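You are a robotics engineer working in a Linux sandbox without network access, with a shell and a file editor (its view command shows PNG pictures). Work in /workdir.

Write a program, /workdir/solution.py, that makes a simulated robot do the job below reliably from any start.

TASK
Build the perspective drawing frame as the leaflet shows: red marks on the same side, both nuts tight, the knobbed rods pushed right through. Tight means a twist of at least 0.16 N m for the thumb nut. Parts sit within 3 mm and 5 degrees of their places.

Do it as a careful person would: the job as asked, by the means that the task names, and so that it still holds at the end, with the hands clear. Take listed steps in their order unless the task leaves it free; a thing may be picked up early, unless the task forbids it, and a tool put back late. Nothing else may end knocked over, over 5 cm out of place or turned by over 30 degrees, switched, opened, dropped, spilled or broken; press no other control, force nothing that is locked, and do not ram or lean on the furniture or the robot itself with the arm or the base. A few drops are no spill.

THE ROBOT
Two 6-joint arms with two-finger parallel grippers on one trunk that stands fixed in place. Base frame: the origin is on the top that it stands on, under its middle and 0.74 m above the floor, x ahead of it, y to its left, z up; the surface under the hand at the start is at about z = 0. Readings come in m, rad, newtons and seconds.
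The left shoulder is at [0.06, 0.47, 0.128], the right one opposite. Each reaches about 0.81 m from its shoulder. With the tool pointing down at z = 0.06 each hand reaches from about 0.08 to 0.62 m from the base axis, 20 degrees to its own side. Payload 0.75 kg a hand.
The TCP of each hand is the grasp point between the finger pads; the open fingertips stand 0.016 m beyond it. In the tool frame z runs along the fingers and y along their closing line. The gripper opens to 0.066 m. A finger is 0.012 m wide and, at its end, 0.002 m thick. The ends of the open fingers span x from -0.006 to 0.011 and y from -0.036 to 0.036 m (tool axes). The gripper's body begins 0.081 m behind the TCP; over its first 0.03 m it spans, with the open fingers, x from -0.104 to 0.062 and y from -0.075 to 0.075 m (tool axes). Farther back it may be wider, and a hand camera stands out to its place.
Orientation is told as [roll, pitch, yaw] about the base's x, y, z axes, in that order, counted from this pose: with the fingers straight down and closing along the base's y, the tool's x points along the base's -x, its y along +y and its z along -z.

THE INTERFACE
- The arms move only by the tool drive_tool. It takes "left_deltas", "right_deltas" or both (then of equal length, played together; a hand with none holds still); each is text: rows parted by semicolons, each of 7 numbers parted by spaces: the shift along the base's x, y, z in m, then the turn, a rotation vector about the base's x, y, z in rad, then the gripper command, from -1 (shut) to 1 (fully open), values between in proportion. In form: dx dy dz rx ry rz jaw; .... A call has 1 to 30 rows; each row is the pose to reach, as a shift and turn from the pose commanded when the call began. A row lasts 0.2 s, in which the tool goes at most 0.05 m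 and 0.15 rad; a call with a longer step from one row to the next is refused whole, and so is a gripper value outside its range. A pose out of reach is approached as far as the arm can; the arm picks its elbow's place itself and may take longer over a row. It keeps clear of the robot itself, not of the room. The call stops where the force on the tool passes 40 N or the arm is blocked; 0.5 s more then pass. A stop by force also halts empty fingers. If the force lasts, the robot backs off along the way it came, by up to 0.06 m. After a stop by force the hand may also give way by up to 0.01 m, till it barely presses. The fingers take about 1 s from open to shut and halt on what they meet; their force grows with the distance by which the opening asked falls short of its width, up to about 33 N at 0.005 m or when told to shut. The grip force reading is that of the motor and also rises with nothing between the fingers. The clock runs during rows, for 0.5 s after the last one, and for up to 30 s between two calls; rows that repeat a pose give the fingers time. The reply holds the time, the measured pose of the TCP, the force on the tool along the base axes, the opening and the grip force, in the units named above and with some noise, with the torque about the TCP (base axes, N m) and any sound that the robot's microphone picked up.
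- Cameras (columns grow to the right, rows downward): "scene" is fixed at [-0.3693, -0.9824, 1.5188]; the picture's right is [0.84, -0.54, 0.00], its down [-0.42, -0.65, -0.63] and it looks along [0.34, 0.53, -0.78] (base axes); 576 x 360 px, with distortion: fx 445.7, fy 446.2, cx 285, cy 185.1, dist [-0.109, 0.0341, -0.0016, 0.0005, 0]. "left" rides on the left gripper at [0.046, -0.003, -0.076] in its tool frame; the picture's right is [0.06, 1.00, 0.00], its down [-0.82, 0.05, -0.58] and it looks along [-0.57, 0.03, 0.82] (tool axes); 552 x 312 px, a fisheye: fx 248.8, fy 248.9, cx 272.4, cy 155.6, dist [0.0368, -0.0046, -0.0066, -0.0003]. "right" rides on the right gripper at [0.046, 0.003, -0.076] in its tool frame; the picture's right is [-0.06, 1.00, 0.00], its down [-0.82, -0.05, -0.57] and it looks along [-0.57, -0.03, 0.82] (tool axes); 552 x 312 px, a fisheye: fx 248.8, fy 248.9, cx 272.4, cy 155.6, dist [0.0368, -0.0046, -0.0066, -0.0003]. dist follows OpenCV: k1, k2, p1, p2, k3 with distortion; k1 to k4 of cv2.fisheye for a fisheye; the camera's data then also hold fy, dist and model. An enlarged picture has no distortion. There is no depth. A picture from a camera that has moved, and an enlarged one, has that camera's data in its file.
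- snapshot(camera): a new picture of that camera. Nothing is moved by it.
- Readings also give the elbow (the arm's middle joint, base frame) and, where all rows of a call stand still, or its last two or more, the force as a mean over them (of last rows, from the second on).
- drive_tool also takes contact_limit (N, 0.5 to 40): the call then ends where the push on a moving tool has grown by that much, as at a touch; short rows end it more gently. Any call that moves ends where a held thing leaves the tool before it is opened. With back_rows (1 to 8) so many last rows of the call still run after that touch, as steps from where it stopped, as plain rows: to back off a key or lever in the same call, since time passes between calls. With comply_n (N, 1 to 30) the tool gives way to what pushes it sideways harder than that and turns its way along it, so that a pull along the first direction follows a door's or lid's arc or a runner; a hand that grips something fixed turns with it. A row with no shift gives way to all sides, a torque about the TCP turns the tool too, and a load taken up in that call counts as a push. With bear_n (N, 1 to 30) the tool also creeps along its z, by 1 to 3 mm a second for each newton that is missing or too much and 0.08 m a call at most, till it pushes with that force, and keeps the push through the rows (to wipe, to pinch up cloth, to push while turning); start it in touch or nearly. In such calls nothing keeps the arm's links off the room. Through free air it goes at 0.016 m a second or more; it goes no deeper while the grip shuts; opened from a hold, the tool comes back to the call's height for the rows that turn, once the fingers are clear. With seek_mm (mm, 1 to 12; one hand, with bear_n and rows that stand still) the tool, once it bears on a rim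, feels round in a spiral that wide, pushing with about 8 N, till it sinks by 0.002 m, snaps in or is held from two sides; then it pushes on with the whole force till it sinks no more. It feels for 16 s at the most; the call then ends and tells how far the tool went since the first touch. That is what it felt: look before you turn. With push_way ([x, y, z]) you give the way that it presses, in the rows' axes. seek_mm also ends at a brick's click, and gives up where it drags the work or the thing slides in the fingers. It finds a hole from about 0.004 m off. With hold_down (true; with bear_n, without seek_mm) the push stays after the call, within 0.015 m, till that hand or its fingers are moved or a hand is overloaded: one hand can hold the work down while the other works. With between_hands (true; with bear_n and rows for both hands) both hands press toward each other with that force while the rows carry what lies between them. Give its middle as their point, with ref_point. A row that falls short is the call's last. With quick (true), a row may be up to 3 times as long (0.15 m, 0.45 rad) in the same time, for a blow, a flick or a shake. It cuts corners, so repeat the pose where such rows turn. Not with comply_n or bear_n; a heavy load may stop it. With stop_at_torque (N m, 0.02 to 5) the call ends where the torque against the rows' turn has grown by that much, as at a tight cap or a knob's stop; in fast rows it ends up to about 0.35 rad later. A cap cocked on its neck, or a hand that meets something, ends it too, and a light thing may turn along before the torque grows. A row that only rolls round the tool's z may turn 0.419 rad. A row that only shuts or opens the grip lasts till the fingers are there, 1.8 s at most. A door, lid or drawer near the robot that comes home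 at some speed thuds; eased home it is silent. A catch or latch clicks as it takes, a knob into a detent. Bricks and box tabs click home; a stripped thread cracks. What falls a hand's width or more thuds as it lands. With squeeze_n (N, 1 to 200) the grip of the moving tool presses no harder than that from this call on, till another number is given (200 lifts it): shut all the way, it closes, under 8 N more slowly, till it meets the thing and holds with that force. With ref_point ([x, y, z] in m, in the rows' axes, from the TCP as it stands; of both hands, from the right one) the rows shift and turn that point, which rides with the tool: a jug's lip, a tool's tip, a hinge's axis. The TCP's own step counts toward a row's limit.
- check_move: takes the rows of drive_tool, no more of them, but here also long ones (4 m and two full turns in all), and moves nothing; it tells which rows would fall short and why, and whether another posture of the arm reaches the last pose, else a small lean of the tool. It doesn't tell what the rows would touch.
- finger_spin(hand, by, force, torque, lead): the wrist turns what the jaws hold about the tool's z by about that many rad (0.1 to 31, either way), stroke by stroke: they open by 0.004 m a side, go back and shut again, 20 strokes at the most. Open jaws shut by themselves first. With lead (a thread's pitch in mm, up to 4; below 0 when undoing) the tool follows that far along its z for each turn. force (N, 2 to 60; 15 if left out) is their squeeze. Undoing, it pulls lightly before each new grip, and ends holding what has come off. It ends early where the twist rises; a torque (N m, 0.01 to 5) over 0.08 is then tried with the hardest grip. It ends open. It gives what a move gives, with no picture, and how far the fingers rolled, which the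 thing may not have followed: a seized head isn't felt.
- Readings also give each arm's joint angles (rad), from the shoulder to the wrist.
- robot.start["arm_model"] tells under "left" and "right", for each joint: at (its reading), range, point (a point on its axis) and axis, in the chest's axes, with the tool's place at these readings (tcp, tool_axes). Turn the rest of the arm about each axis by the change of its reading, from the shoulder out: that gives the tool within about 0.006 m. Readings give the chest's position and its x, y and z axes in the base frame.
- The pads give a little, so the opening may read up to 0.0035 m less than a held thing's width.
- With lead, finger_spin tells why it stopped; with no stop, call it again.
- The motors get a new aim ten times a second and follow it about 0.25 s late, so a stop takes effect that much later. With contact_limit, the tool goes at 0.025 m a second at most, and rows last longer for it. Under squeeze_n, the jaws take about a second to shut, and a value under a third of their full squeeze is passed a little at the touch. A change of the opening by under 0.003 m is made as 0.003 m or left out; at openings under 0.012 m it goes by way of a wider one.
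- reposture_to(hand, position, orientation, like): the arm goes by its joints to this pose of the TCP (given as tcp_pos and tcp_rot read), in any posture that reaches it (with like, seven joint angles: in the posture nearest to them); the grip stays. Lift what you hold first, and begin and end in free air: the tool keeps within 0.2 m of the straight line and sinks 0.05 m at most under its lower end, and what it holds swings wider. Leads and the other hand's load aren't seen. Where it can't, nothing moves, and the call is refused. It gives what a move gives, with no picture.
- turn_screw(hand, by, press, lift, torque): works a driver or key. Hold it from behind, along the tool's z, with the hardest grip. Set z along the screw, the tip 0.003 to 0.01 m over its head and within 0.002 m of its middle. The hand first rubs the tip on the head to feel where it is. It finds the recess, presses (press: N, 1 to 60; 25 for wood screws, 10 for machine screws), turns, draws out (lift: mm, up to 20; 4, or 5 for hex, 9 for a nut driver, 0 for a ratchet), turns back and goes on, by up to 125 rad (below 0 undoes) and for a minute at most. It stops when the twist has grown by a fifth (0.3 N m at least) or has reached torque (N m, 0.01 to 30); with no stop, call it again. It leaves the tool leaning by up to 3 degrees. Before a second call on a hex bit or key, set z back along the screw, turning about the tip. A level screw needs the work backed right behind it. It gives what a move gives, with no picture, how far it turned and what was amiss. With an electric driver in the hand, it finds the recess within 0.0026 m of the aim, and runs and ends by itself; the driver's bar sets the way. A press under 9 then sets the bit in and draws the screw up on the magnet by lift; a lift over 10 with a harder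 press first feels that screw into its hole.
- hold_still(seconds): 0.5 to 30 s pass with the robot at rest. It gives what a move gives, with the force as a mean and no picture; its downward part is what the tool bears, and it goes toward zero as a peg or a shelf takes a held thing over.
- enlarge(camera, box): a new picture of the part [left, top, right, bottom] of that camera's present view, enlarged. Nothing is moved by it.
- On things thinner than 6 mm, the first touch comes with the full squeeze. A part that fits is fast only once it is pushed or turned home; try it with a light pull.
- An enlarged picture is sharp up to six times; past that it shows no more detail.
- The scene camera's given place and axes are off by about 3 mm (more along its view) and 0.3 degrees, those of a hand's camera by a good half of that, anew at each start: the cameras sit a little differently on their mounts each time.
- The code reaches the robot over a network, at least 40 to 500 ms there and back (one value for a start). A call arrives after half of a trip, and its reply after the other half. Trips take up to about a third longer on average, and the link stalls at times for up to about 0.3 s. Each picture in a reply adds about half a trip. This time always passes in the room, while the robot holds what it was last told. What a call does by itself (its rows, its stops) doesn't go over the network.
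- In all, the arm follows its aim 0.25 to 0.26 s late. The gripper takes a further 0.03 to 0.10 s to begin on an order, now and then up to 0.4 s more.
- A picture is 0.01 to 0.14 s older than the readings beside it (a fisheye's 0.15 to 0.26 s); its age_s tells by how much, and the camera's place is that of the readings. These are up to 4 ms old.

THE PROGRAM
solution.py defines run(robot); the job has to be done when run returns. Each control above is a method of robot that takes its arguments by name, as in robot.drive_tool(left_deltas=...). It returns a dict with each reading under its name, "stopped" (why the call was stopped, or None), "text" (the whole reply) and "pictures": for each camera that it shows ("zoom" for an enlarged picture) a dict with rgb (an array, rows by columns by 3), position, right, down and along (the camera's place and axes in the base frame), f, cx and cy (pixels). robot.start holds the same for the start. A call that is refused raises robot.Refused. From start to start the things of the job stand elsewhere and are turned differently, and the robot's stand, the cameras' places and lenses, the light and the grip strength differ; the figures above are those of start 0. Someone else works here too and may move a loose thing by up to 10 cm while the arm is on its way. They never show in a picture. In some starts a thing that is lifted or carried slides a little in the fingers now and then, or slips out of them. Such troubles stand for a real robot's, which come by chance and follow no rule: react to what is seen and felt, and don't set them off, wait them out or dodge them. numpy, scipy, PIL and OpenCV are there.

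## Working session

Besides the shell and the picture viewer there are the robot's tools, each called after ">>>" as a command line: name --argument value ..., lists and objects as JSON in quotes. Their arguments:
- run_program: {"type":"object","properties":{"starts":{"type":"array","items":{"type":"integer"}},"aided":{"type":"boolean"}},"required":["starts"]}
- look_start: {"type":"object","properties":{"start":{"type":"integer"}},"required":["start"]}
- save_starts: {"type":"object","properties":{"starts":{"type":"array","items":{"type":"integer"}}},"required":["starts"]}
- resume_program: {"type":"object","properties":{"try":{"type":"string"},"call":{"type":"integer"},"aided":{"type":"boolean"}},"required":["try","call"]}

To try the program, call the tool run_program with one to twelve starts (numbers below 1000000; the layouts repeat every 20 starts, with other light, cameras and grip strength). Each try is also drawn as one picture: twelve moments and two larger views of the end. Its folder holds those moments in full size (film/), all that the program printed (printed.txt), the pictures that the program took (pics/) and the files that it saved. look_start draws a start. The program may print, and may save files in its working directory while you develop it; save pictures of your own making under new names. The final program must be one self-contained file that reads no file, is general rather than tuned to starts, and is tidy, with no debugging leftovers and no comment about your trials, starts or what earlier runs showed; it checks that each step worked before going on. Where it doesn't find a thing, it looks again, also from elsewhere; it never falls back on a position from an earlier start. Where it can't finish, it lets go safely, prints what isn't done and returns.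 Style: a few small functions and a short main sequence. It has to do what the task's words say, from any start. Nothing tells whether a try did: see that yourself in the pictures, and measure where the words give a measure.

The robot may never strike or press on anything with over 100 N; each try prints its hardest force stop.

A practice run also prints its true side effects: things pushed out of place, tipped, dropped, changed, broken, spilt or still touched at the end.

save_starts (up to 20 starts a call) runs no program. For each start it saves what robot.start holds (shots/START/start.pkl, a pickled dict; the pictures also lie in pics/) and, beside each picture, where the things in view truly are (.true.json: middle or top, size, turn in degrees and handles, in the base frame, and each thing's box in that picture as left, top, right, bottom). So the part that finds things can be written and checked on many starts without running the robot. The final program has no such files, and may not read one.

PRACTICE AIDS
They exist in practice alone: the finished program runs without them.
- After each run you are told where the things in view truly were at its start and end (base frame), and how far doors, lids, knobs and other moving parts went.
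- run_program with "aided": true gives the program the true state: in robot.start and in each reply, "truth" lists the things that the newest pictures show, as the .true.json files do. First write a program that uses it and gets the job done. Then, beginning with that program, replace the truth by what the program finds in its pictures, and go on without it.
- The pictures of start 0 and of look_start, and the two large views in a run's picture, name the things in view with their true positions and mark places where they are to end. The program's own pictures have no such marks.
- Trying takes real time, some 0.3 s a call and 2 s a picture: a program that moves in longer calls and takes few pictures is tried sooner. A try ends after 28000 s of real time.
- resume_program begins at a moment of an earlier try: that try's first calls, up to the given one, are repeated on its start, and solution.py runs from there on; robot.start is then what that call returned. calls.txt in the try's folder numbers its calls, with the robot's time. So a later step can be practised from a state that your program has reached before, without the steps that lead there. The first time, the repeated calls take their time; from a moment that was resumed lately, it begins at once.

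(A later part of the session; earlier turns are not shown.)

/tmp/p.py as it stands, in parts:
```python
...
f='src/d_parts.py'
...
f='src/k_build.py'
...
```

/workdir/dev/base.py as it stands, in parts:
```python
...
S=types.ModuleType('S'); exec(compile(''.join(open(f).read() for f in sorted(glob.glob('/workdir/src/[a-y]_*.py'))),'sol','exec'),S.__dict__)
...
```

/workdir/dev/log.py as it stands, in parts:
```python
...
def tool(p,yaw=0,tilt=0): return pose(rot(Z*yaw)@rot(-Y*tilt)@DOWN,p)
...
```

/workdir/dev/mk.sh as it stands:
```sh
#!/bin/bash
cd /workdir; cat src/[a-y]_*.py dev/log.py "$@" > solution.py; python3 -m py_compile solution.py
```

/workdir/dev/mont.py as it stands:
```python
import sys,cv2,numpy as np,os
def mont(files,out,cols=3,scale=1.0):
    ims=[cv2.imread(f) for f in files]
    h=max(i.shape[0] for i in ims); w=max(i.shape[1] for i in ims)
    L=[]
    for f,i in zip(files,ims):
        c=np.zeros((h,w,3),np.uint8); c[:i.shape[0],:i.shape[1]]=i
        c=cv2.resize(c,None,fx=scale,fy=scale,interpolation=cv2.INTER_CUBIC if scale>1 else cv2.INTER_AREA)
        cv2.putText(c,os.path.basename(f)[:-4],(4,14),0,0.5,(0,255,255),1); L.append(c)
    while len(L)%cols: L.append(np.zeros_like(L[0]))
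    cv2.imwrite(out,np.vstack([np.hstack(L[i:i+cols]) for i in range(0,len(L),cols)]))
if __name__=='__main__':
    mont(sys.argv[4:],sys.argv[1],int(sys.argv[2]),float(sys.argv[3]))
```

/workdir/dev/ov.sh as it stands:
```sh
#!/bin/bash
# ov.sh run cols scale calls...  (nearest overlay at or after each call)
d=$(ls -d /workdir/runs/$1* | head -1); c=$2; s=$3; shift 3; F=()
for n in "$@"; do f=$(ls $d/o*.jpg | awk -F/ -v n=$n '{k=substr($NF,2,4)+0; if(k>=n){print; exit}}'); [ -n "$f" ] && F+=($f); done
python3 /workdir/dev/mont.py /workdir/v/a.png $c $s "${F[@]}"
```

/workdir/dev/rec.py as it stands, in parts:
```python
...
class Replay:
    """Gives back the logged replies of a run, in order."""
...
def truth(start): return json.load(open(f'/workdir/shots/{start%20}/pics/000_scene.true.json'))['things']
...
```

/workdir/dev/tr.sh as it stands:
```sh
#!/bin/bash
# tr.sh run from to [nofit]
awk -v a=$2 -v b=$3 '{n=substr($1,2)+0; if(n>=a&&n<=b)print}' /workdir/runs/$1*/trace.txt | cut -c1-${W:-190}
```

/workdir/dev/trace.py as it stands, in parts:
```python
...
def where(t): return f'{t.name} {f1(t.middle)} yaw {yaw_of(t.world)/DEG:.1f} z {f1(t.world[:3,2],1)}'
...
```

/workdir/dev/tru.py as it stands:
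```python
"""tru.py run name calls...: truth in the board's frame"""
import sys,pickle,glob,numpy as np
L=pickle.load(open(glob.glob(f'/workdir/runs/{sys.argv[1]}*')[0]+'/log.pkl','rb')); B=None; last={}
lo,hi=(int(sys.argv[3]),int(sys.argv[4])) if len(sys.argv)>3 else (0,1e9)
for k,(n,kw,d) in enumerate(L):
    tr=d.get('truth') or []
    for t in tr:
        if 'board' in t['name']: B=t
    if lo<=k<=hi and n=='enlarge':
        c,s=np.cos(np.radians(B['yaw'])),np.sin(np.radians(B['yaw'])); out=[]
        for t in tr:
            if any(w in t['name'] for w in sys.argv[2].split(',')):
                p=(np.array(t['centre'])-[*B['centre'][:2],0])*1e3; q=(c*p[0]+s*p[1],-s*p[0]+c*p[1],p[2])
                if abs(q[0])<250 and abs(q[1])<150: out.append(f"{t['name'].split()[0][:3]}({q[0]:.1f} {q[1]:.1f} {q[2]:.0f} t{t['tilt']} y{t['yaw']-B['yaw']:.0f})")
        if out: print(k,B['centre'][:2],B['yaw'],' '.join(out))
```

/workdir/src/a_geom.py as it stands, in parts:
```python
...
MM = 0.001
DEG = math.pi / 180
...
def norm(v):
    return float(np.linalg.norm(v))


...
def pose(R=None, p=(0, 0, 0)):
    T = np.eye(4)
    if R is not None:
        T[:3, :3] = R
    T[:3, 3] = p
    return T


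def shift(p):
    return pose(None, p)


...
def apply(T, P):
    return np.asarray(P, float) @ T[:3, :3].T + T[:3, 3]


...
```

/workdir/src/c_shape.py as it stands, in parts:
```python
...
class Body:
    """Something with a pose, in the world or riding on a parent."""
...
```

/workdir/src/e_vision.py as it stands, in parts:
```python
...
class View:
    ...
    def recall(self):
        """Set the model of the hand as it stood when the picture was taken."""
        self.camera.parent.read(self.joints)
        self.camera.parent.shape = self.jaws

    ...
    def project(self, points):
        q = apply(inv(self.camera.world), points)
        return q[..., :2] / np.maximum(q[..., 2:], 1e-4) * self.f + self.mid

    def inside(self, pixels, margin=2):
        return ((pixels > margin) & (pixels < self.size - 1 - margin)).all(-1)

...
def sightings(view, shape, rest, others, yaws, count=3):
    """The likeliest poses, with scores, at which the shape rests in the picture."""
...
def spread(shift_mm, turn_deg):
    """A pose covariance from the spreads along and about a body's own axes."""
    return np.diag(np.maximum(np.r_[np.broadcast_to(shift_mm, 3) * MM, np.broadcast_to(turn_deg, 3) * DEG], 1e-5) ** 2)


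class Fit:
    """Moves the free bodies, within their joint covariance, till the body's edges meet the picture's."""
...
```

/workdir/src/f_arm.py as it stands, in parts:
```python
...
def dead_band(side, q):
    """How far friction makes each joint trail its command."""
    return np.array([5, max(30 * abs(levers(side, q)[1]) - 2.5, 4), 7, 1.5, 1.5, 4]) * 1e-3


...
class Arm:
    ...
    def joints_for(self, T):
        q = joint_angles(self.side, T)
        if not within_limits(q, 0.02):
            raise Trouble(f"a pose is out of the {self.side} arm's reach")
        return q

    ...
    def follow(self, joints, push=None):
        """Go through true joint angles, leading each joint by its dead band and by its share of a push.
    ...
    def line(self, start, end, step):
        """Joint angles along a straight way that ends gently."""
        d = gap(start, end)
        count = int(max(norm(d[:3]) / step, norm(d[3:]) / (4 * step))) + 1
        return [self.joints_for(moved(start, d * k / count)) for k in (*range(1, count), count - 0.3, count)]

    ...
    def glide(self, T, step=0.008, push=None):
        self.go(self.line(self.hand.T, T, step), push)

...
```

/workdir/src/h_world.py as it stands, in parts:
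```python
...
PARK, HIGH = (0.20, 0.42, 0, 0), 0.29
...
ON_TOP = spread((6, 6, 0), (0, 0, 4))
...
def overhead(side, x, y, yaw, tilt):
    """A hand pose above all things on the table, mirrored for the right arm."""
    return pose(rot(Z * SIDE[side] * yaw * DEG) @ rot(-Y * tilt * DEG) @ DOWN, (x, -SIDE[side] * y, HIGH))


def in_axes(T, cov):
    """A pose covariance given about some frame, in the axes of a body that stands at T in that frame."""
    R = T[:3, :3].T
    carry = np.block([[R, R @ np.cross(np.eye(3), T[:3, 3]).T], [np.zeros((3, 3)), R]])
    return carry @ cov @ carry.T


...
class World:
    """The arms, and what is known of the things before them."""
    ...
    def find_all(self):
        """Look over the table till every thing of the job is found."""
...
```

>>> run_program --starts '[11,5,10,1,2]' --aided true

```text
start 11: the program ran to its end; ended at 431 s after 191 calls; force stops 0; side effects: none; picture: runs/017_start11/film.png
truly, at the start (base frame, m): weighted base board middle [0.238, 0.032, 0.019], turned -104.0 degrees; drilled upright middle [0.316, 0.365, 0.09], turned -89.0 degrees; drilled upright middle [0.318, 0.3, 0.09], turned -89.0 degrees; plain grid rod middle [0.244, 0.366, 0.085], turned -89.0 degrees; plain grid rod middle [0.245, 0.321, 0.085], turned -89.0 degrees; plain grid rod middle [0.246, 0.276, 0.085], turned -89.0 degrees; sight post middle [0.245, 0.43, 0.031], turned 161.0 degrees; peep sight middle [0.249, 0.228, 0.043], turned -89.0 degrees; knobbed grid rod middle [0.339, -0.29, 0.02], turned -179.0 degrees; knobbed grid rod middle [0.389, -0.289, 0.02], turned -179.0 degrees; head rail middle [0.189, -0.325, 0.008], turned 104.0 degrees; thumb nut middle [0.418, -0.053, 0.009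], turned 118.0 degrees; thumb nut middle [0.469, -0.167, 0.009], turned -167.0 degrees; drilled stand middle [0.283, 0.294, 0.015], turned -89.0 degrees; leaflet middle [0.56, 0.119, 0.133], turned -91.0 degrees; notched rest middle [0.364, -0.286, 0.012], turned -88.0 degrees
truly, at the end (base frame, m): weighted base board middle [0.215, 0.038, 0.019], turned -94.0 degrees; drilled upright middle [0.274, -0.057, 0.097], turned -94.0 degrees; drilled upright middle [0.286, 0.124, 0.097], turned -95.0 degrees; plain grid rod middle [0.287, -0.008, 0.092], turned 152.0 degrees; plain grid rod middle [0.289, 0.032, 0.092], turned 18.0 degrees; plain grid rod middle [0.292, 0.072, 0.092], turned -97.0 degrees; sight post middle [0.245, 0.43, 0.031], turned 161.0 degrees; peep sight middle [0.249, 0.228, 0.043], turned -88.0 degrees; knobbed grid rod middle [0.339, -0.29, 0.02], turned -179.0 degrees; knobbed grid rod middle [0.389, -0.289, 0.02], turned -179.0 degrees; head rail middle [0.283, 0.032, 0.165], turned -94.0 degrees; thumb nut middle [0.418, -0.053, 0.009], turned 118.0 degrees; thumb nut middle [0.469, -0.167, 0.009], turned -167.0 degrees; notched rest middle [0.364, -0.286, 0.012], turned -88.0 degrees; leaflet middle [0.56, 0.119, 0.133], turned -91.0 degrees; drilled stand middle [0.282, 0.294, 0.015], turned -88.0 degrees
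Not done: the nut is not where it was

start 5: the program ran to its end; ended at 479 s after 198 calls; force stops 0; side effects: df rod0 is still touched; picture: runs/017_start5/film.png
truly, at the start (base frame, m): weighted base board middle [0.342, 0.003, 0.019], turned -91.0 degrees; drilled upright middle [0.354, 0.362, 0.09], turned -98.0 degrees; drilled upright middle [0.345, 0.297, 0.09], turned -98.0 degrees; plain grid rod middle [0.283, 0.375, 0.085], turned -98.0 degrees; plain grid rod middle [0.277, 0.33, 0.085], turned -98.0 degrees; plain grid rod middle [0.271, 0.286, 0.085], turned -98.0 degrees; sight post middle [0.212, 0.254, 0.031], turned 94.0 degrees; peep sight middle [0.266, 0.238, 0.043], turned -98.0 degrees; knobbed grid rod middle [0.325, -0.323, 0.02], turned 171.0 degrees; knobbed grid rod middle [0.374, -0.33, 0.02], turned 171.0 degrees; head rail middle [0.169, -0.274, 0.008], turned -75.0 degrees; thumb nut middle [0.372, -0.174, 0.009], turned 70.0 degrees; thumb nut middle [0.456, -0.153, 0.009], turned 141.0 degrees; drilled stand middle [0.31, 0.297, 0.015], turned -98.0 degrees; notched rest middle [0.35, -0.323, 0.012], turned -98.0 degrees; leaflet middle [0.656, 0.005, 0.133], turned -90.0 degrees
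truly, at the end (base frame, m): weighted base board middle [0.23, 0.013, 0.019], turned -96.0 degrees; drilled upright middle [0.285, -0.083, 0.097], turned -95.0 degrees; drilled upright middle [0.303, 0.098, 0.097], turned -96.0 degrees; plain grid rod middle [0.299, -0.028, 0.145], turned -43.0 degrees; plain grid rod middle [0.276, 0.33, 0.085], turned -98.0 degrees; plain grid rod middle [0.27, 0.285, 0.085], turned -98.0 degrees; sight post middle [0.212, 0.254, 0.031], turned 94.0 degrees; peep sight middle [0.266, 0.238, 0.043], turned -98.0 degrees; knobbed grid rod middle [0.325, -0.323, 0.02], turned 171.0 degrees; knobbed grid rod middle [0.374, -0.33, 0.02], turned 171.0 degrees; head rail middle [0.169, -0.274, 0.008], turned -75.0 degrees; thumb nut middle [0.372, -0.174, 0.009], turned 70.0 degrees; notched rest middle [0.35, -0.323, 0.012], turned -98.0 degrees; leaflet middle [0.656, 0.005, 0.133], turned -90.0 degrees; drilled stand middle [0.309, 0.297, 0.015], turned -98.0 degrees
Not done: the rod does not go into its seat

start 10: the program ran to its end; ended at 568 s after 233 calls; force stops 0; side effects: none; picture: runs/017_start10/film.png
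truly, at the start (base frame, m): weighted base board middle [0.252, 0.072, 0.019], turned 21.0 degrees; drilled upright middle [0.288, 0.39, 0.09], turned -120.0 degrees; drilled upright middle [0.255, 0.334, 0.09], turned -120.0 degrees; plain grid rod middle [0.231, 0.425, 0.085], turned -122.0 degrees; plain grid rod middle [0.205, 0.39, 0.085], turned -120.0 degrees; plain grid rod middle [0.182, 0.351, 0.085], turned -120.0 degrees; sight post middle [0.383, 0.476, 0.031], turned -2.0 degrees; peep sight middle [0.16, 0.308, 0.043], turned -120.0 degrees; knobbed grid rod middle [0.384, -0.234, 0.02], turned 165.0 degrees; knobbed grid rod middle [0.432, -0.247, 0.02], turned 165.0 degrees; head rail middle [0.163, -0.239, 0.008], turned 49.0 degrees; thumb nut middle [0.451, 0.078, 0.009], turned 93.0 degrees; thumb nut middle [0.504, -0.227, 0.009], turned -98.0 degrees; drilled stand middle [0.223, 0.347, 0.015], turned -120.0 degrees; notched rest middle [0.409, -0.238, 0.012], turned -105.0 degrees; leaflet middle [0.615, 0.1, 0.133], turned -91.0 degrees
truly, at the end (base frame, m): weighted base board middle [0.218, 0.025, 0.019], turned -92.0 degrees; drilled upright middle [0.28, -0.068, 0.097], turned -93.0 degrees; drilled upright middle [0.287, 0.114, 0.097], turned -92.0 degrees; plain grid rod middle [0.29, -0.015, 0.092], turned 109.0 degrees; plain grid rod middle [0.295, 0.064, 0.092], turned -87.0 degrees; plain grid rod middle [0.293, 0.021, 0.092], turned -97.0 degrees; sight post middle [0.383, 0.476, 0.031], turned -2.0 degrees; peep sight middle [0.159, 0.309, 0.043], turned -120.0 degrees; knobbed grid rod middle [0.384, -0.234, 0.02], turned 165.0 degrees; knobbed grid rod middle [0.432, -0.247, 0.02], turned 165.0 degrees; head rail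 middle [0.163, -0.239, 0.008], turned 49.0 degrees; thumb nut middle [0.451, 0.078, 0.009], turned 93.0 degrees; thumb nut middle [0.504, -0.227, 0.009], turned -98.0 degrees; notched rest middle [0.409, -0.238, 0.012], turned -105.0 degrees; drilled stand middle [0.221, 0.348, 0.015], turned -120.0 degrees
Not done: the rail is not where it was

start 1: the program ran to its end; ended at 257 s after 106 calls; force stops 0; side effects: none; picture: runs/017_start1/film.png
truly, at the start (base frame, m): weighted base board middle [0.309, 0.025, 0.019], turned -92.0 degrees; drilled upright middle [0.291, 0.362, 0.09], turned -106.0 degrees; drilled upright middle [0.273, 0.299, 0.09], turned -106.0 degrees; plain grid rod middle [0.222, 0.384, 0.085], turned -106.0 degrees; plain grid rod middle [0.21, 0.341, 0.085], turned -106.0 degrees; plain grid rod middle [0.198, 0.297, 0.085], turned -106.0 degrees; sight post middle [0.371, 0.189, 0.031], turned 121.0 degrees; peep sight middle [0.187, 0.25, 0.043], turned -106.0 degrees; knobbed grid rod middle [0.221, -0.251, 0.02], turned 164.0 degrees; knobbed grid rod middle [0.269, -0.264, 0.02], turned 164.0 degrees; head rail middle [0.132, -0.128, 0.008], turned -95.0 degrees; thumb nut middle [0.346, -0.181, 0.009], turned 34.0 degrees; thumb nut middle [0.368, -0.232, 0.009], turned -156.0 degrees; notched rest middle [0.246, -0.254, 0.012], turned -106.0 degrees; drilled stand middle [0.238, 0.304, 0.015], turned -106.0 degrees; leaflet middle [0.583, 0.017, 0.133], turned -90.0 degrees
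truly, at the end (base frame, m): weighted base board middle [0.234, 0.028, 0.019], turned -90.0 degrees; drilled upright middle [0.291, 0.362, 0.09], turned -106.0 degrees; drilled upright middle [0.273, 0.299, 0.09], turned -106.0 degrees; plain grid rod middle [0.222, 0.384, 0.085], turned -106.0 degrees; plain grid rod middle [0.21, 0.341, 0.085], turned -106.0 degrees; plain grid rod middle [0.198, 0.297, 0.085], turned -106.0 degrees; sight post middle [0.159, 0.028, 0.042], turned -90.0 degrees; peep sight middle [0.159, 0.029, 0.085], turned 90.0 degrees; knobbed grid rod middle [0.221, -0.251, 0.02], turned 164.0 degrees; knobbed grid rod middle [0.269, -0.264, 0.02], turned 164.0 degrees; head rail middle [0.074, -0.153, 0.008], turned 1.0 degrees; thumb nut middle [0.346, -0.181, 0.009], turned 34.0 degrees; thumb nut middle [0.368, -0.232, 0.009], turned -156.0 degrees; drilled stand middle [0.238, 0.304, 0.015], turned -106.0 degrees; notched rest middle [0.246, -0.254, 0.012], turned -106.0 degrees; leaflet middle [0.583, 0.017, 0.133], turned -90.0 degrees

start 2: the program ran to its end; ended at 149 s after 50 calls; force stops 0; side effects: none; picture: runs/017_start2/film.png
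truly, at the start (base frame, m): weighted base board middle [0.334, -0.016, 0.019], turned -81.0 degrees; drilled upright middle [0.275, 0.359, 0.09], turned -57.0 degrees; drilled upright middle [0.31, 0.305, 0.09], turned -57.0 degrees; plain grid rod middle [0.213, 0.322, 0.085], turned -57.0 degrees; plain grid rod middle [0.237, 0.285, 0.085], turned -57.0 degrees; plain grid rod middle [0.262, 0.247, 0.085], turned -57.0 degrees; sight post middle [0.508, 0.033, 0.031], turned 1.0 degrees; peep sight middle [0.29, 0.208, 0.043], turned -57.0 degrees; knobbed grid rod middle [0.334, -0.307, 0.02], turned -171.0 degrees; knobbed grid rod middle [0.384, -0.299, 0.02], turned -171.0 degrees; head rail middle [0.118, -0.235, 0.008], turned 95.0 degrees; thumb nut middle [0.468, -0.188, 0.009], turned 154.0 degrees; thumb nut middle [0.505, -0.277, 0.009], turned 102.0 degrees; notched rest middle [0.359, -0.3, 0.012], turned -81.0 degrees; drilled stand middle [0.284, 0.282, 0.015], turned -57.0 degrees; leaflet middle [0.643, -0.002, 0.133], turned -91.0 degrees
truly, at the end (base frame, m): weighted base board middle [0.334, -0.016, 0.019], turned -81.0 degrees; drilled upright middle [0.275, 0.359, 0.09], turned -57.0 degrees; drilled upright middle [0.31, 0.305, 0.09], turned -57.0 degrees; plain grid rod middle [0.213, 0.322, 0.085], turned -57.0 degrees; plain grid rod middle [0.237, 0.285, 0.085], turned -57.0 degrees; plain grid rod middle [0.262, 0.247, 0.085], turned -57.0 degrees; sight post middle [0.508, 0.033, 0.031], turned 1.0 degrees; peep sight middle [0.29, 0.208, 0.043], turned -57.0 degrees; knobbed grid rod middle [0.334, -0.307, 0.02], turned -171.0 degrees; knobbed grid rod middle [0.384, -0.299, 0.02], turned -171.0 degrees; head rail middle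 [0.118, -0.235, 0.008], turned 95.0 degrees; thumb nut middle [0.468, -0.188, 0.009], turned 154.0 degrees; thumb nut middle [0.505, -0.277, 0.009], turned 102.0 degrees; notched rest middle [0.359, -0.3, 0.012], turned -81.0 degrees; drilled stand middle [0.284, 0.282, 0.015], turned -57.0 degrees
Not done: not found: post
```

```bash
cd /workdir; for r in runs/017*; do echo $r; grep "peck\|TROUBLE\|=====\|press_home\|wiggle" $r/trace.txt | cut -c1-100 | sed 's/install ===== /== /; s/ [0-9]*s\]/]/' | tr '\n' ' '; echo; done; grep "line_up" runs/017*/trace.txt | sed 's/.*(//; s/)//' | python3 -c "
import sys,numpy as np; a=np.loadtxt(sys.stdin); print(len(a), np.percentile(np.hypot(a[:,0],a[:,1]),[50,80,95]))"
```

```text
runs/017_start1
[65] == post [79] peck post (0.2 -0.2 0.6) [82] press_home -> True (0.0 -0.2 0.3) [85] == peep sight [100] peck peep sight (0.2 -0.2 0.6) [103] press_home -> True (0.5 0.8 1.2) 
runs/017_start10
[79] == upright [96] peck upright (0.5 0.1 1.0) [99] press_home -> True (0.2 -0.0 -0.5) [102] == upright [119] peck upright (0.5 -0.2 0.9) [122] press_home -> True (-0.3 -0.4 -0.5) [125] == rod [143] peck rod (-0.5 0.1 0.1) [146] press_home -> True (-4.4 -0.1 -0.1) [149] == rod [169] peck rod (1.8 0.9 6.8) [172] peck rod (1.7 0.4 6.7) [177] peck rod (1.1 -0.0 6.9) [182] peck rod (1.2 0.3 7.3) [183] peck rod (1.1 -0.0 7.2) [184] peck rod (1.5 0.5 7.3) [192] peck rod (1.9 -0.1 1.9) [195] press_home -> True (5.4 2.0 0.9) [198] == rod [217] peck rod (2.4 0.5 6.4) [222] peck rod (-0.2 -0.9 0.4) [225] press_home -> True (-3.8 0.8 -0.7) [228] == rail [233] TROUBLE in fetch the rail is not where it was [233] TROUBLE in install the rail is not where it was 
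runs/017_start11
[41] == upright [59] peck upright (0.1 0.1 0.4) [62] press_home -> True (0.0 -0.3 -0.0) [65] == upright [81] peck upright (0.6 0.1 0.3) [84] press_home -> True (0.1 -0.3 0.1) [87] == rod [105] peck rod (-0.3 -0.7 0.5) [108] press_home -> True (-2.6 -0.4 0.9) [111] == rod [128] peck rod (-1.2 -1.0 1.0) [131] press_home -> True (1.4 2.1 -2.2) [134] == rod [151] peck rod (1.1 0.5 -0.2) [154] press_home -> True (3.4 1.5 -0.6) [157] == rail [175] peck rail (-0.6 -0.2 1.4) [177] wiggle (5, 0.003) at (-2.0 -0.5 9.0) [179] wiggle (5, 0.006) at (-1.9 0.8 9.1) [183] press_home -> True (3.5 0.0 0.6) [186] == nut [191] TROUBLE in fetch the nut is not where it was [191] TROUBLE in install the nut is not where it was 
runs/017_start2

runs/017_start5
[55] == upright [75] peck upright (1.6 -0.2 5.0) [79] peck upright (1.5 -0.0 4.4) [83] peck upright (1.2 -0.0 1.6) [86] press_home -> True (0.0 -0.2 0.7) [89] == upright [107] peck upright (3.3 1.7 6.5) [112] peck upright (3.3 0.6 7.2) [115] peck upright (2.9 0.8 6.8) [124] peck upright (1.2 0.8 0.5) [127] press_home -> True (-0.3 -0.2 0.2) [130] == rod [149] peck rod (1.3 -0.7 6.8) [152] peck rod (1.8 -1.3 6.6) [157] peck rod (1.7 -0.6 6.7) [164] peck rod (2.2 -0.5 7.3) [165] peck rod (0.3 -2.5 7.1) [166] peck rod (0.7 -2.7 7.2) [175] peck rod (1.6 -1.5 7.4) [176] peck rod (2.1 -0.8 7.4) [177] peck rod (1.6 -0.5 7.3) [186] peck rod (0.2 -1.1 7.9) [187] peck rod (1.3 -2.6 7.8) [188] peck rod (0.8 -1.7 7.9) [195] peck rod (1.9 -0.6 7.9) [196] peck rod (1.3 -0.2 7.7) [197] peck rod (1.7 -1.5 7.7) [198] TROUBLE in install the rod does not go into its seat 
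55 [0.56568542 1.13313176 1.358527  ]
```

```bash
cd /workdir && W=140 dev/tr.sh 017_start5 140 164 | grep -v " l n\|fit@.* upright"; python3 dev/tru.py 017_start5 plain 138 165 | cut -c1-60; dev/ov.sh 017_start5 3 0.7 141 145 148 151 156 160
```

```text
[142 343s]    fit@142 board 0.89x192 moved (0.0 1.1 -0.7)(0.2 -0.0 -0.2) 
[142 343s]    fit@142 rod 0.94x82 moved (0.8 -1.9 0.5)(-0.8 -0.4 0.0) 
[142 343s] look -> True off (-0.4 -1.3 54.5)(-0.7 -0.5 0.3)
[145 351s] line_up -> (-0.3 -0.7 28.1)
[146 351s]    fit@146 board 0.96x189 moved (-0.1 -0.3 0.3)(-0.0 -0.0 -0.0) 
[146 351s]    fit@146 rod 0.94x82 moved (0.2 -0.4 -0.3)(-0.2 -0.1 0.0) 
[146 351s] look -> True off (-0.9 -0.1 27.4)(0.1 0.1 0.4)
[147 354s] line_up -> (-0.3 -0.5 28.8)
[148 354s]    fit@148 board 0.96x152 moved (0.0 -0.0 0.2)(0.0 -0.0 0.0) 
[148 354s]    fit@148 rod 0.92x85 moved (-0.2 0.6 0.1)(0.4 0.1 -0.0) 
[148 354s] look -> True off (-2.0 1.2 28.7)(0.3 0.6 -0.2)
[149 358s] peck rod (1.3 -0.7 6.8)
[150 361s] line_up -> (-0.5 0.2 27.7)
[151 361s]    fit@151 board 0.96x153 moved (-0.0 0.4 0.2)(0.0 -0.0 0.0) 
[151 361s]    fit@151 rod 0.94x85 moved (-0.0 0.2 0.1)(0.0 0.0 0.0) 
[151 361s] look -> True off (-1.9 1.1 27.9)(0.0 0.1 0.4)
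[152 365s] peck rod (1.8 -1.3 6.6)
[155 372s] line_up -> (-0.6 -0.7 27.0)
[156 372s]    fit@156 board 0.95x154 moved (-0.0 -0.2 0.1)(-0.0 -0.0 0.0) 
[156 372s]    fit@156 rod 0.91x85 moved (-0.0 0.1 0.1)(-0.0 -0.0 0.0) 
[156 372s] look -> True off (-1.9 0.3 27.2)(-0.2 0.3 0.2)
[157 376s] peck rod (1.7 -0.6 6.7)
[160 384s] line_up -> (-0.0 0.1 27.2)
[161 384s]    fit@161 board 0.97x189 moved (-0.1 0.9 -0.3)(0.2 0.0 0.0) 
[161 384s]    fit@161 rod 0.97x83 moved (0.0 -0.1 0.3)(0.2 0.1 -0.0) 
[161 384s] look -> True off (-1.4 1.1 27.7)(0.2 0.3 0.0)
[162 387s] line_up -> (0.5 0.4 28.5)
[163 387s]    fit@163 board 0.94x152 moved (0.0 -0.7 0.2)(-0.1 -0.1 -0.0) 
[163 387s]    fit@163 rod 0.94x85 moved (-0.1 0.4 0.1)(0.2 0.1 0.0) 
[163 387s] look -> True off (-1.3 2.1 28.3)(0.2 0.3 0.2)
[164 391s] peck rod (2.2 -0.5 7.3)
142 [0.23, 0.013] -96.0 pla(37.5 73.3 146 t1 y67)
146 [0.23, 0.013] -96.0 pla(36.5 73.2 120 t2 y66)
148 [0.23, 0.013] -96.0 pla(36.5 73.2 121 t2 y66)
151 [0.23, 0.013] -96.0 pla(35.6 73.1 120 t2 y66)
156 [0.23, 0.013] -96.0 pla(35.6 73.1 119 t2 y64)
161 [0.23, 0.013] -96.0 pla(34.6 73.0 119 t3 y62)
163 [0.23, 0.013] -96.0 pla(34.5 74.0 120 t3 y62)
```

View /workdir/v/a.png

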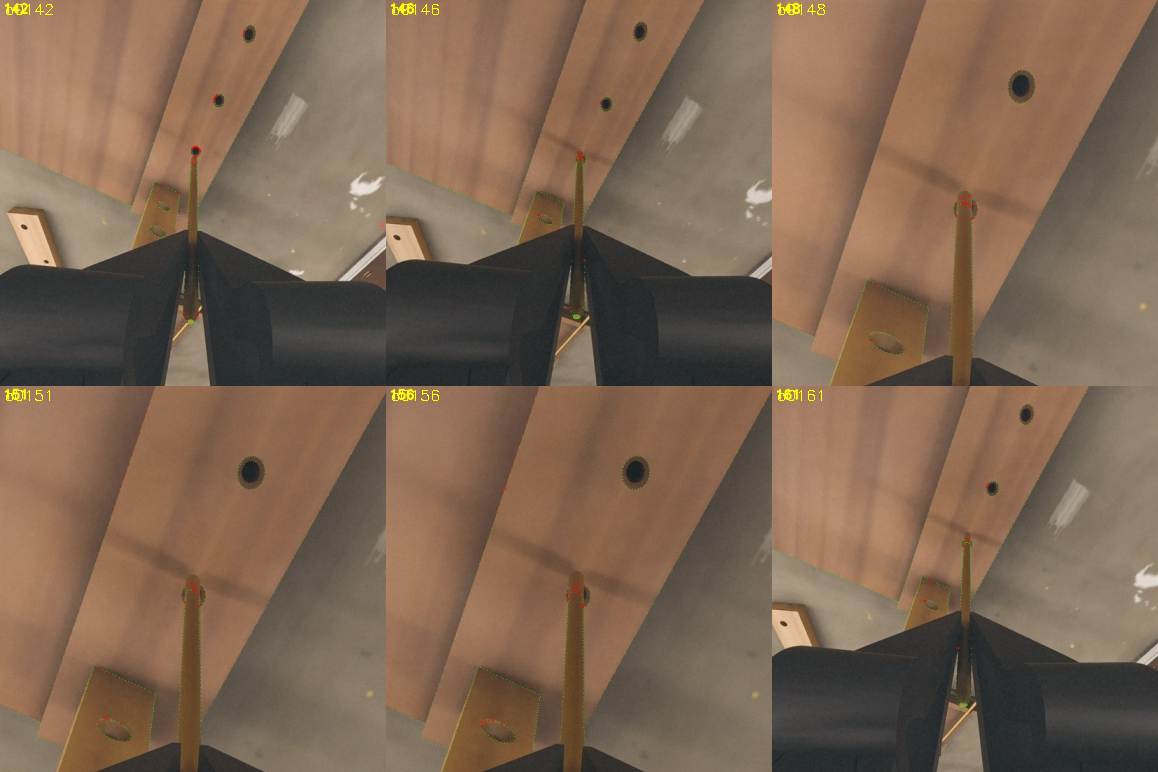

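```bash
cd /workdir && W=150 dev/tr.sh 017_start11 186 192; W=150 dev/tr.sh 017_start10 228 234; grep "search\|post" runs/017_start2/trace.txt | cut -c1-150 | head -20; python3 dev/mont.py v/a.png 2 0.8 runs/017_start11/o0191.jpg runs/017_start10/o0233.jpg
```

```text
[186 419s]    r n8 to (281.4 21.2 230.9) miss (0.6 0.8 1.3)(0.3 -0.3 -0.1) F(-3.9 -7.2 -4.4) op 51.7  
[186 419s] install -> done
[186 419s] install ===== nut
[186 419s] fetch nut (466.2 -167.4 8.5) yaw 36.5 z (0.0 0.0 1.0) by right tilt 0 w 24 cost 2.1 cpu 47
[188 428s]    r n33 to (466.5 -167.3 77.0) miss (1.2 -1.0 1.0)(-0.2 0.4 -0.1) F(6.2 4.8 0.3) op 41.7  
[189 428s]    fit@189 nut 0.80x63 moved (2.1 1.8 -0.4)(0.1 -0.1 0.1) 
[190 431s]    r n9 to (467.7 -166.3 57.0) miss (0.9 1.1 0.2)(0.2 -0.1 0.1) F(0.4 0.2 1.3) op 41.7  
[191 431s]    fit@191 nut 0.55x119 moved (-0.1 0.8 -1.1)(-0.1 0.1 -0.1) REJECTED
[191 431s] TROUBLE in fetch the nut is not where it was
[191 431s] TROUBLE in install the nut is not where it was
[191 431s] cpu 47.801542000999994
[228 552s]    l n8 to (297.1 59.1 201.6) miss (-0.6 1.0 0.5)(0.1 0.2 0.4) F(-3.0 5.5 -2.2) op 21.7  
[228 552s] install -> done
[228 552s] install ===== rail
[228 552s] fetch rail (161.6 -239.7 8.0) yaw 48.5 z (0.0 0.0 1.0) by right tilt -12 w 34 cost 2.1 cpu 48
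[229 559s]    l n28 to (200.0 420.0 290.0) miss (-0.3 1.1 2.7)(-0.0 -0.3 0.2) F(1.3 -2.1 2.9) op 21.7  
[230 564s]    r n19 to (169.2 -231.1 74.8) miss (-0.5 0.3 -0.6)(-0.0 0.3 -0.2) F(0.4 0.0 1.4) op 52.2  
[231 564s]    fit@231 rail 0.82x277 moved (0.1 -0.8 0.8)(-0.1 0.0 0.2) 
[232 567s]    r n8 to (166.5 -234.6 55.2) miss (0.6 0.4 1.3)(0.1 0.0 0.2) F(0.6 -0.3 2.4) op 52.2  
[233 567s]    fit@233 rail 0.60x297 moved (-0.2 0.0 0.1)(0.0 -0.0 0.0) REJECTED
[233 567s] TROUBLE in fetch the rail is not where it was
[233 567s] TROUBLE in install the rail is not where it was
[233 567s] cpu 48.134852953
[26 57s] search -> board (361.5 -12.0 22.2) yaw -80.7 z (-0.0 -0.0 1.0)
[26 57s] search -> stand (284.3 282.4 15.2) yaw -57.0 z (-0.0 -0.0 1.0)
[26 57s] search -> rest (355.6 -302.6 8.3) yaw -80.6 z (-0.0 -0.0 1.0)
[26 57s] search -> rail (117.0 -237.2 8.0) yaw 95.5 z (0.0 -0.0 1.0)
[26 57s] search -> leaflet (657.1 -5.6 93.1) yaw -91.2 z (0.0 -0.0 1.0)
[26 57s] search -> nut (465.1 -190.5 8.5) yaw 51.8 z (-0.0 -0.0 1.0)
[26 57s] search -> nut (500.9 -279.6 8.5) yaw -3.8 z (0.0 0.0 1.0)
[26 57s] search -> post NOT FOUND
[50 148s] search -> post NOT FOUND
```

```bash
cd /workdir && F=""; for n in $(ls runs/017_start2/o*.jpg | sed -n '3p;4p;9p;10p;15p;16p;21p;22p'); do F="$F $n"; done; python3 dev/mont.py v/b.png 4 0.55 $F; echo $F
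```

```text
runs/017_start2/o0008.jpg runs/017_start2/o0010.jpg runs/017_start2/o0020.jpg runs/017_start2/o0022.jpg runs/017_start2/o0032.jpg runs/017_start2/o0034.jpg runs/017_start2/o0044.jpg runs/017_start2/o0046.jpg
```

View /workdir/v/a.png

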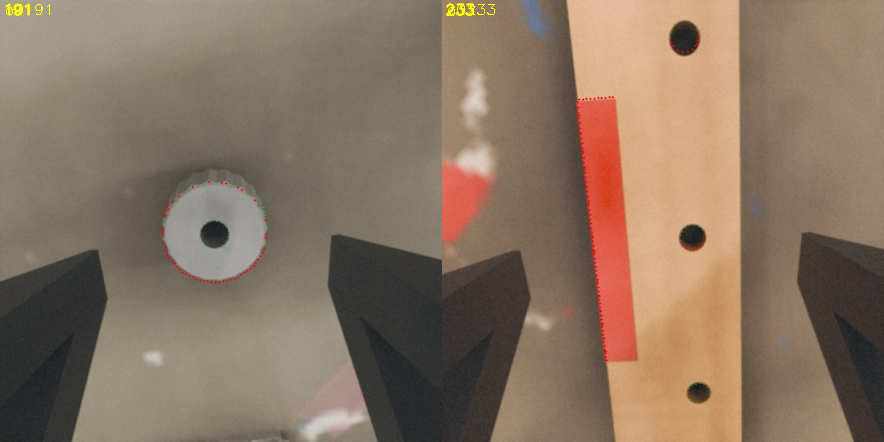

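View /workdir/v/b.png

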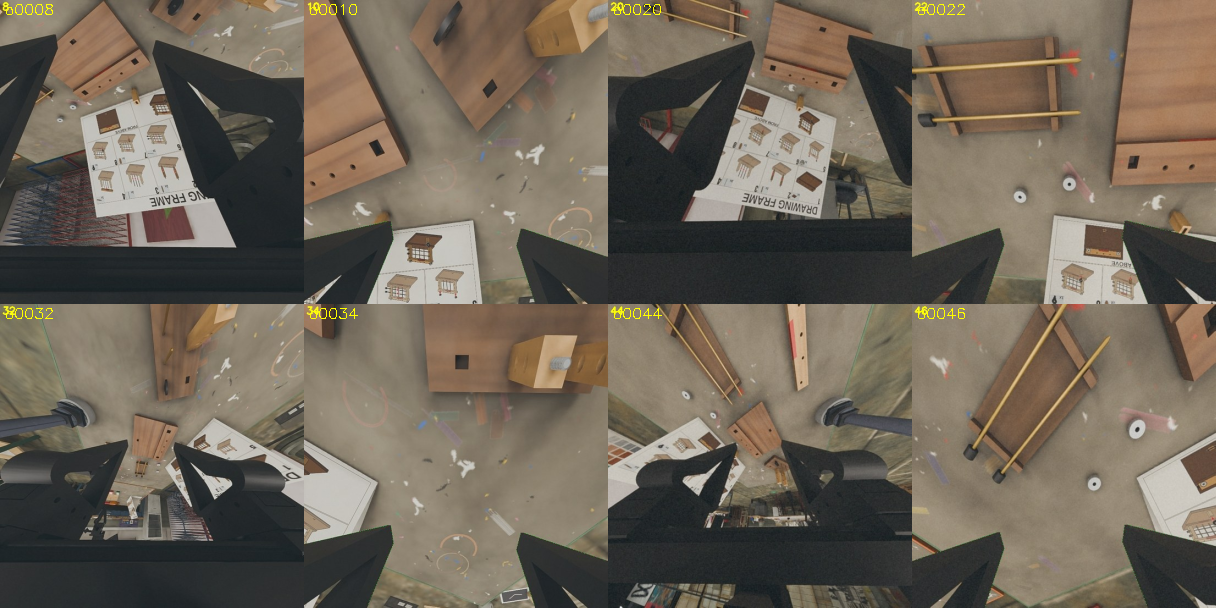

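```bash
cd /workdir && cat dev/tw.py; cat > dev/s1.py <<'EOF'
from rec import *
run,name=sys.argv[1],sys.argv[2]; st=int(run.split('start')[1])
R=Replay(run); W=S.World(R)
os_=S.World.search
def search(self,thing,views,rests):
    if thing.name==name:
        t=[t for t in truth(st) if name in t['name']][0]; c=np.array(t['centre'])
        for k,v in enumerate(views):
            v.recall(); px=v.project(c)
            if v.inside(px,0):
                out=[]
                for rest in rests:
                    for sc,T in S.sightings(v,thing.shape,rest,self.things+[v.camera.parent],(0,math.pi*(1 if rest[2,2]>.9 else 2))):
                        m=S.Body('m',thing.shape,T); f=S.Fit(v,m,[m],in_axes(pose(T[:3,:3]),ON_TOP)+spread(1,0.5),self.things+[v.camera.parent]).search()
                        out.append(f'{sc:.2f}/{norm(T[:2,3]-c[:2])*1e3:.0f}mm/{f.share:.2f}x{f.seen:.0f}')
                print(k,px,'mm/px %.2f'%(norm(v.eye-c)/v.f*1e3),out[:4])
    return os_(self,thing,views,rests)
S.World.search=search
try: W.find_all()
except BaseException as e: print(repr(e))
EOF
cd dev; OMP_NUM_THREADS=1 python3 s1.py 017_start2 post
```

```text
"""A world set up from the truth, with the kinematic mock."""
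from mock import *
import json
def true_world(s):
    m=Mock(s); W=World(m); tr=m.start['truth']
    for t in tr:
        n=next((k for k in ('board','stand','rest','rail','leaflet','nut','post') if k in t['name']),None)
        if not n: continue
        T=flat(*t['centre'][:2],t['yaw']*DEG)
        if n=='post': T=T@at(0,0,14) if t['tilt']<45 else T@at(-16.5,0,0)@(lying(8,90) if t['foot_top_z'][1]<0.019 else lying(11))
        b=Thing(n,T); W.things.append(b); W.belief.reset(b,ON_TOP)
        for k,P in STOCK.get(n,[]): p=Thing(k,P,b); W.things.append(p); W.belief.reset(p,SLACK[k])
    for a in W.arms: a.glide(overhead(a.side,*PARK),0.02)
    return W
1 [346.35 545.74] mm/px 1.41 ['0.37/491mm/0.38x122', '0.37/75mm/0.32x31', '0.36/493mm/0.40x122', '0.33/520mm/0.46x93']
2 [247.48 173.71] mm/px 1.82 ['0.57/594mm/0.27x27', '0.56/599mm/0.27x27', '0.55/590mm/0.28x27', '0.60/454mm/0.34x21']
3 [145.92 404.87] mm/px 1.19 ['0.42/267mm/0.39x34', '0.42/261mm/0.25x43', '0.41/273mm/0.37x43', '0.47/324mm/0.31x31']
8 [349.49 186.95] mm/px 1.87 ['0.51/395mm/0.45x26', '0.49/367mm/0.36x25', '0.48/359mm/0.31x25', '0.57/451mm/0.71x17']
9 [485.43 405.96] mm/px 1.28 ['0.44/4mm/0.83x48', '0.41/4mm/0.93x50', '0.40/324mm/0.33x43', '0.46/362mm/0.34x31']
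1 [346.35 545.76] mm/px 1.41 ['0.38/492mm/0.36x121', '0.37/75mm/0.32x31', '0.37/492mm/0.40x122', '0.33/521mm/0.42x93']
2 [247.48 173.72] mm/px 1.82 ['0.56/599mm/0.27x27', '0.56/668mm/0.32x26', '0.56/589mm/0.17x27', '0.61/452mm/0.34x21']
3 [145.94 404.87] mm/px 1.19 ['0.43/287mm/0.27x43', '0.42/260mm/0.24x36', '0.42/266mm/0.39x34', '0.47/324mm/0.34x31']
8 [349.47 186.96] mm/px 1.87 ['0.51/395mm/0.41x26', '0.48/363mm/0.35x25', '0.48/369mm/0.42x26', '0.57/454mm/0.66x17']
9 [485.39 406.  ] mm/px 1.28 ['0.44/4mm/0.95x50', '0.43/4mm/0.92x48', '0.40/329mm/0.26x43', '0.46/365mm/0.34x31']
13 [432.27 437.87] mm/px 1.27 ['0.42/263mm/0.42x28', '0.40/438mm/0.27x31', '0.39/262mm/0.38x28', '0.36/164mm/0.57x25']
14 [331.65 259.22] mm/px 3.48 ['0.67/372mm/0.47x53', '0.64/362mm/0.37x48', '0.63/371mm/0.41x47', '0.68/710mm/0.32x8']
19 [161.03 474.11] mm/px 1.37 ['0.34/171mm/0.38x40', '0.34/172mm/0.29x41', '0.30/210mm/0.48x32', '0.38/235mm/0.42x43']
20 [232.89 273.29] mm/px 3.73 ['0.58/496mm/0.14x11', '0.58/588mm/0.42x11', '0.58/577mm/0.40x11', '0.55/586mm/0.38x9']
Trouble('not found: post')
```

```bash
cd /workdir && W=140 dev/tr.sh 017_start5 99 125 | grep -v "fit@.* upright [01].[0-9]*x0"; dev/ov.sh 017_start5 3 0.8 106 111 123
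```

```text
[99 248s]    fit@99 board 0.95x169 moved (-0.5 -0.6 0.0)(-0.0 0.1 0.1) 
[99 248s]    fit@99 upright 0.79x23 moved (-0.3 0.0 0.0)(-0.0 -0.1 0.2) 
[99 248s]    fit@99 upright 0.92x236 moved (0.6 -1.4 1.4)(-0.2 -1.1 -0.2) 
[99 248s] look -> True off (-0.7 2.4 55.1)(0.9 0.0 -0.3)
[100 251s]    l n9 to (303.4 103.7 160.9) miss (-0.4 -0.1 0.8)(-0.2 0.1 0.2) F(1.5 0.3 0.7) op 25.8  
[101 254s]    l n8 to (303.4 103.7 160.9) miss (-0.5 -0.3 0.5)(0.3 -0.3 0.2) F(0.5 -0.6 0.5) op 25.8  
[101 254s] line_up -> (-0.4 0.1 28.5)
[102 254s]    fit@102 board 1.00x147 moved (0.1 -0.2 -0.3)(0.0 0.0 0.0) 
[102 254s]    fit@102 upright 0.94x26 moved (-0.0 -0.0 -0.0)(0.0 0.0 0.1) 
[102 254s]    fit@102 upright 0.88x240 moved (-0.0 0.1 0.2)(-0.2 0.0 0.1) 
[102 254s] look -> True off (-1.5 -0.3 29.0)(0.3 0.2 0.3)
[103 256s]    l n8 to (303.6 103.3 160.7) miss (-0.2 -0.3 0.2)(-0.3 0.4 0.0) F(1.0 -0.3 1.2) op 25.8  
[104 259s]    l n8 to (303.6 103.3 160.7) miss (-0.2 0.2 0.3)(0.3 -0.1 -0.1) F(0.3 -0.8 0.9) op 25.8  
[105 261s]    l n8 to (303.6 103.3 160.7) miss (0.1 -0.2 0.5)(-0.5 -0.1 0.1) F(1.6 0.1 1.3) op 25.8  
[105 261s] line_up -> (1.2 0.4 28.5)
[106 261s]    fit@106 board 0.78x134 moved (0.0 -0.0 0.1)(-0.0 -0.0 0.0) 
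[106 261s]    fit@106 upright 0.81x223 moved (0.1 -0.0 -0.1)(0.1 -0.0 -0.0) 
[106 261s] look -> True off (-0.1 0.2 28.5)(0.1 -0.3 0.1)
[107 265s]    l n14 to (303.5 103.4 149.8) miss (0.7 -2.0 6.5)(-0.7 -0.3 0.1) F(0.9 -2.7 12.8) op 25.5 push 
[107 265s] peck upright (3.3 1.7 6.5)
[108 268s]    l n9 to (303.5 103.4 160.8) miss (-0.1 0.8 -1.4)(0.3 -0.1 0.0) F(0.7 0.0 1.7) op 25.5  
[109 271s]    l n9 to (303.5 103.4 160.8) miss (-0.7 0.3 -1.6)(0.4 0.4 -0.2) F(-0.7 1.3 -0.4) op 25.5  
[110 273s]    l n9 to (303.5 103.4 160.8) miss (0.6 -1.0 1.4)(-0.3 -0.3 -0.0) F(0.0 -0.1 0.8) op 25.5  
[110 273s] line_up -> (1.5 1.4 29.4)
[111 273s]    fit@111 board 0.74x137 moved (-0.6 -0.2 -0.2)(-0.0 0.1 -0.0) 
[111 273s]    fit@111 upright 0.36x222 moved (0.0 0.0 -0.0)(0.0 -0.0 0.0) REJECTED
[111 273s] look -> False off (0.3 1.2 29.0)(0.3 -0.1 0.1)
[112 277s]    l n14 to (303.5 103.4 149.8) miss (-0.2 -1.4 7.2)(-0.9 -0.2 -0.1) F(0.0 0.9 10.4) op 25.5 push 
[112 277s] peck upright (3.3 0.6 7.2)
[113 280s]    l n9 to (303.5 103.4 160.8) miss (0.3 -0.4 -0.1)(-0.1 0.2 0.2) F(0.3 0.1 1.0) op 25.5  
[113 280s] line_up -> (0.6 -0.1 27.9)
[114 280s]    fit@114 board 0.76x131 moved (0.6 0.0 0.2)(-0.0 -0.1 0.0) 
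[114 280s]    fit@114 upright 0.33x223 moved (0.0 0.0 0.0)(0.0 -0.0 0.0) REJECTED
[114 280s] look -> False off (-0.7 -0.8 27.8)(-0.3 0.0 0.2)
[115 284s]    l n14 to (303.5 103.4 149.8) miss (-0.6 -1.3 6.7)(-0.8 -0.5 -0.1) F(1.7 -2.2 12.5) op 25.5 push 
[115 284s] peck upright (2.9 0.8 6.8)
[116 286s]    l n9 to (303.5 103.4 160.8) miss (-1.4 0.5 -0.5)(0.4 0.2 -0.1) F(-0.6 1.3 0.0) op 25.5  
[117 289s]    l n8 to (303.5 103.4 160.8) miss (0.3 0.0 1.1)(-0.1 -0.3 0.1) F(0.2 -0.6 1.7) op 25.5  
[118 291s]    l n8 to (303.5 103.4 160.8) miss (1.3 -0.6 -0.5)(-0.0 0.2 -0.1) F(0.2 -0.2 1.2) op 25.5  
[118 291s] line_up -> (0.6 1.0 27.5)
[119 291s]    fit@119 board 0.91x162 moved (0.0 0.1 -0.4)(0.1 -0.0 -0.0) 
[119 291s]    fit@119 upright 0.86x25 moved (-0.1 0.0 -0.0)(-0.0 0.0 0.1) 
[119 291s]    fit@119 upright 0.90x246 moved (-0.3 2.5 0.2)(4.0 0.6 0.0) 
[119 291s] look -> True off (-8.2 -1.0 28.2)(-1.1 4.0 0.1)
[120 294s]    l n9 to (303.4 104.0 160.5) miss (0.3 0.6 0.6)(-0.4 -0.2 -0.1) F(0.7 0.0 1.0) op 25.5  
[121 297s]    l n8 to (303.4 104.0 160.5) miss (-1.4 0.3 -1.1)(0.4 0.3 0.0) F(-0.2 0.8 0.0) op 25.5  
[122 300s]    l n9 to (303.4 104.0 160.5) miss (0.7 -0.1 1.6)(-0.2 -0.4 0.2) F(1.2 -0.7 1.4) op 25.5  
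[122 300s] line_up -> (0.3 1.6 29.6)
[123 300s]    fit@123 board 0.76x145 moved (-0.2 -0.0 0.2)(-0.0 -0.0 0.0) 
[123 300s]    fit@123 upright 0.81x221 moved (-0.0 -0.1 -0.1)(0.1 0.0 -0.1) 
[123 300s] look -> True off (-1.1 1.3 29.3)(0.4 0.0 0.2)
[124 304s]    l n14 to (302.8 104.2 149.7) miss (0.8 -1.0 0.5)(-0.1 0.0 -0.1) F(1.5 -0.7 2.4) op 25.5 push 
[124 304s] peck upright (1.2 0.8 0.5)
[124 304s] enter -> 24 True (1.2 0.2 17.5)
[125 305s]    l n5 to (303.4 104.2 132.7) miss (0.2 -0.8 0.0)(0.0 0.1 -0.3) F(0.7 -1.8 12.0) op 25.5 push 
```

View /workdir/v/a.png

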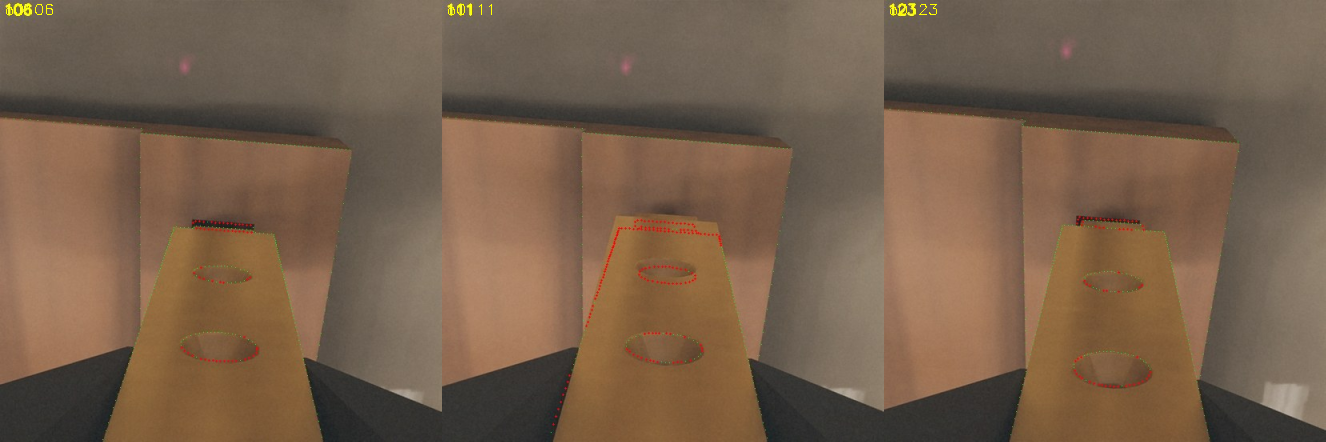

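```bash
cd /workdir && cat > dev/x7.py <<'EOF'
def main(L):
    w=World(L); rng=np.random.default_rng(0)
    P=dict(A=(12,9,[1,1,.7,.4,.15,0]),B=(12,9,[1,1,0]),C=(12,9,[1,1,.4,0]),D=(25,18,[1,1,.5,0]),E=(25,18,[1,1,.6,.25,.07,0]),F=(25,18,[1,1,0]),G=(40,30,[1,1,.7,.4,.15,0]),H=(18,12,[1,1,1,.25,0]))
    for arm,T0 in zip(w.arms,(tool((0.30,0.10,0.17),-60*DEG,16*DEG),tool((0.29,-0.12,0.2),40*DEG,0))):
        arm.glide(T0,0.02)
        for name,(ru,back,sh) in P.items():
            M=[];E=[]
            for k in range(11):
                T=shift(rng.normal(size=3)*0.7*MM)@T0; goal=arm.joints_for(T); run=goal-arm.joints_for(shift(Z*back*MM)@T)
                run=np.where(run>-1e-3,np.maximum(run,ru*MM),np.minimum(run,-ru*MM))
                arm.follow(arm.line(arm.hand.T,shift(Z*back*MM)@T,0.01)+[goal-run*s for s in sh],np.zeros(6))
                if k: M.append(arm.hand.true_q-goal); E.append(apply(arm.hand.T,Z*0.12)-apply(T,Z*0.12))
            print(arm.side[0],name,'std',np.std(M,0)*1e3,'mean*way',np.mean(M,0)*1e3*np.sign(run),'tip',np.round(np.std(E,0)*1e4))
        print(np.round(run*1e3),dead_band(arm.side,goal)*1e3); arm.glide(overhead(arm.side,*PARK),0.02)
EOF
dev/mk.sh dev/trace.py dev/x7.py
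```

```text
(no output)
```

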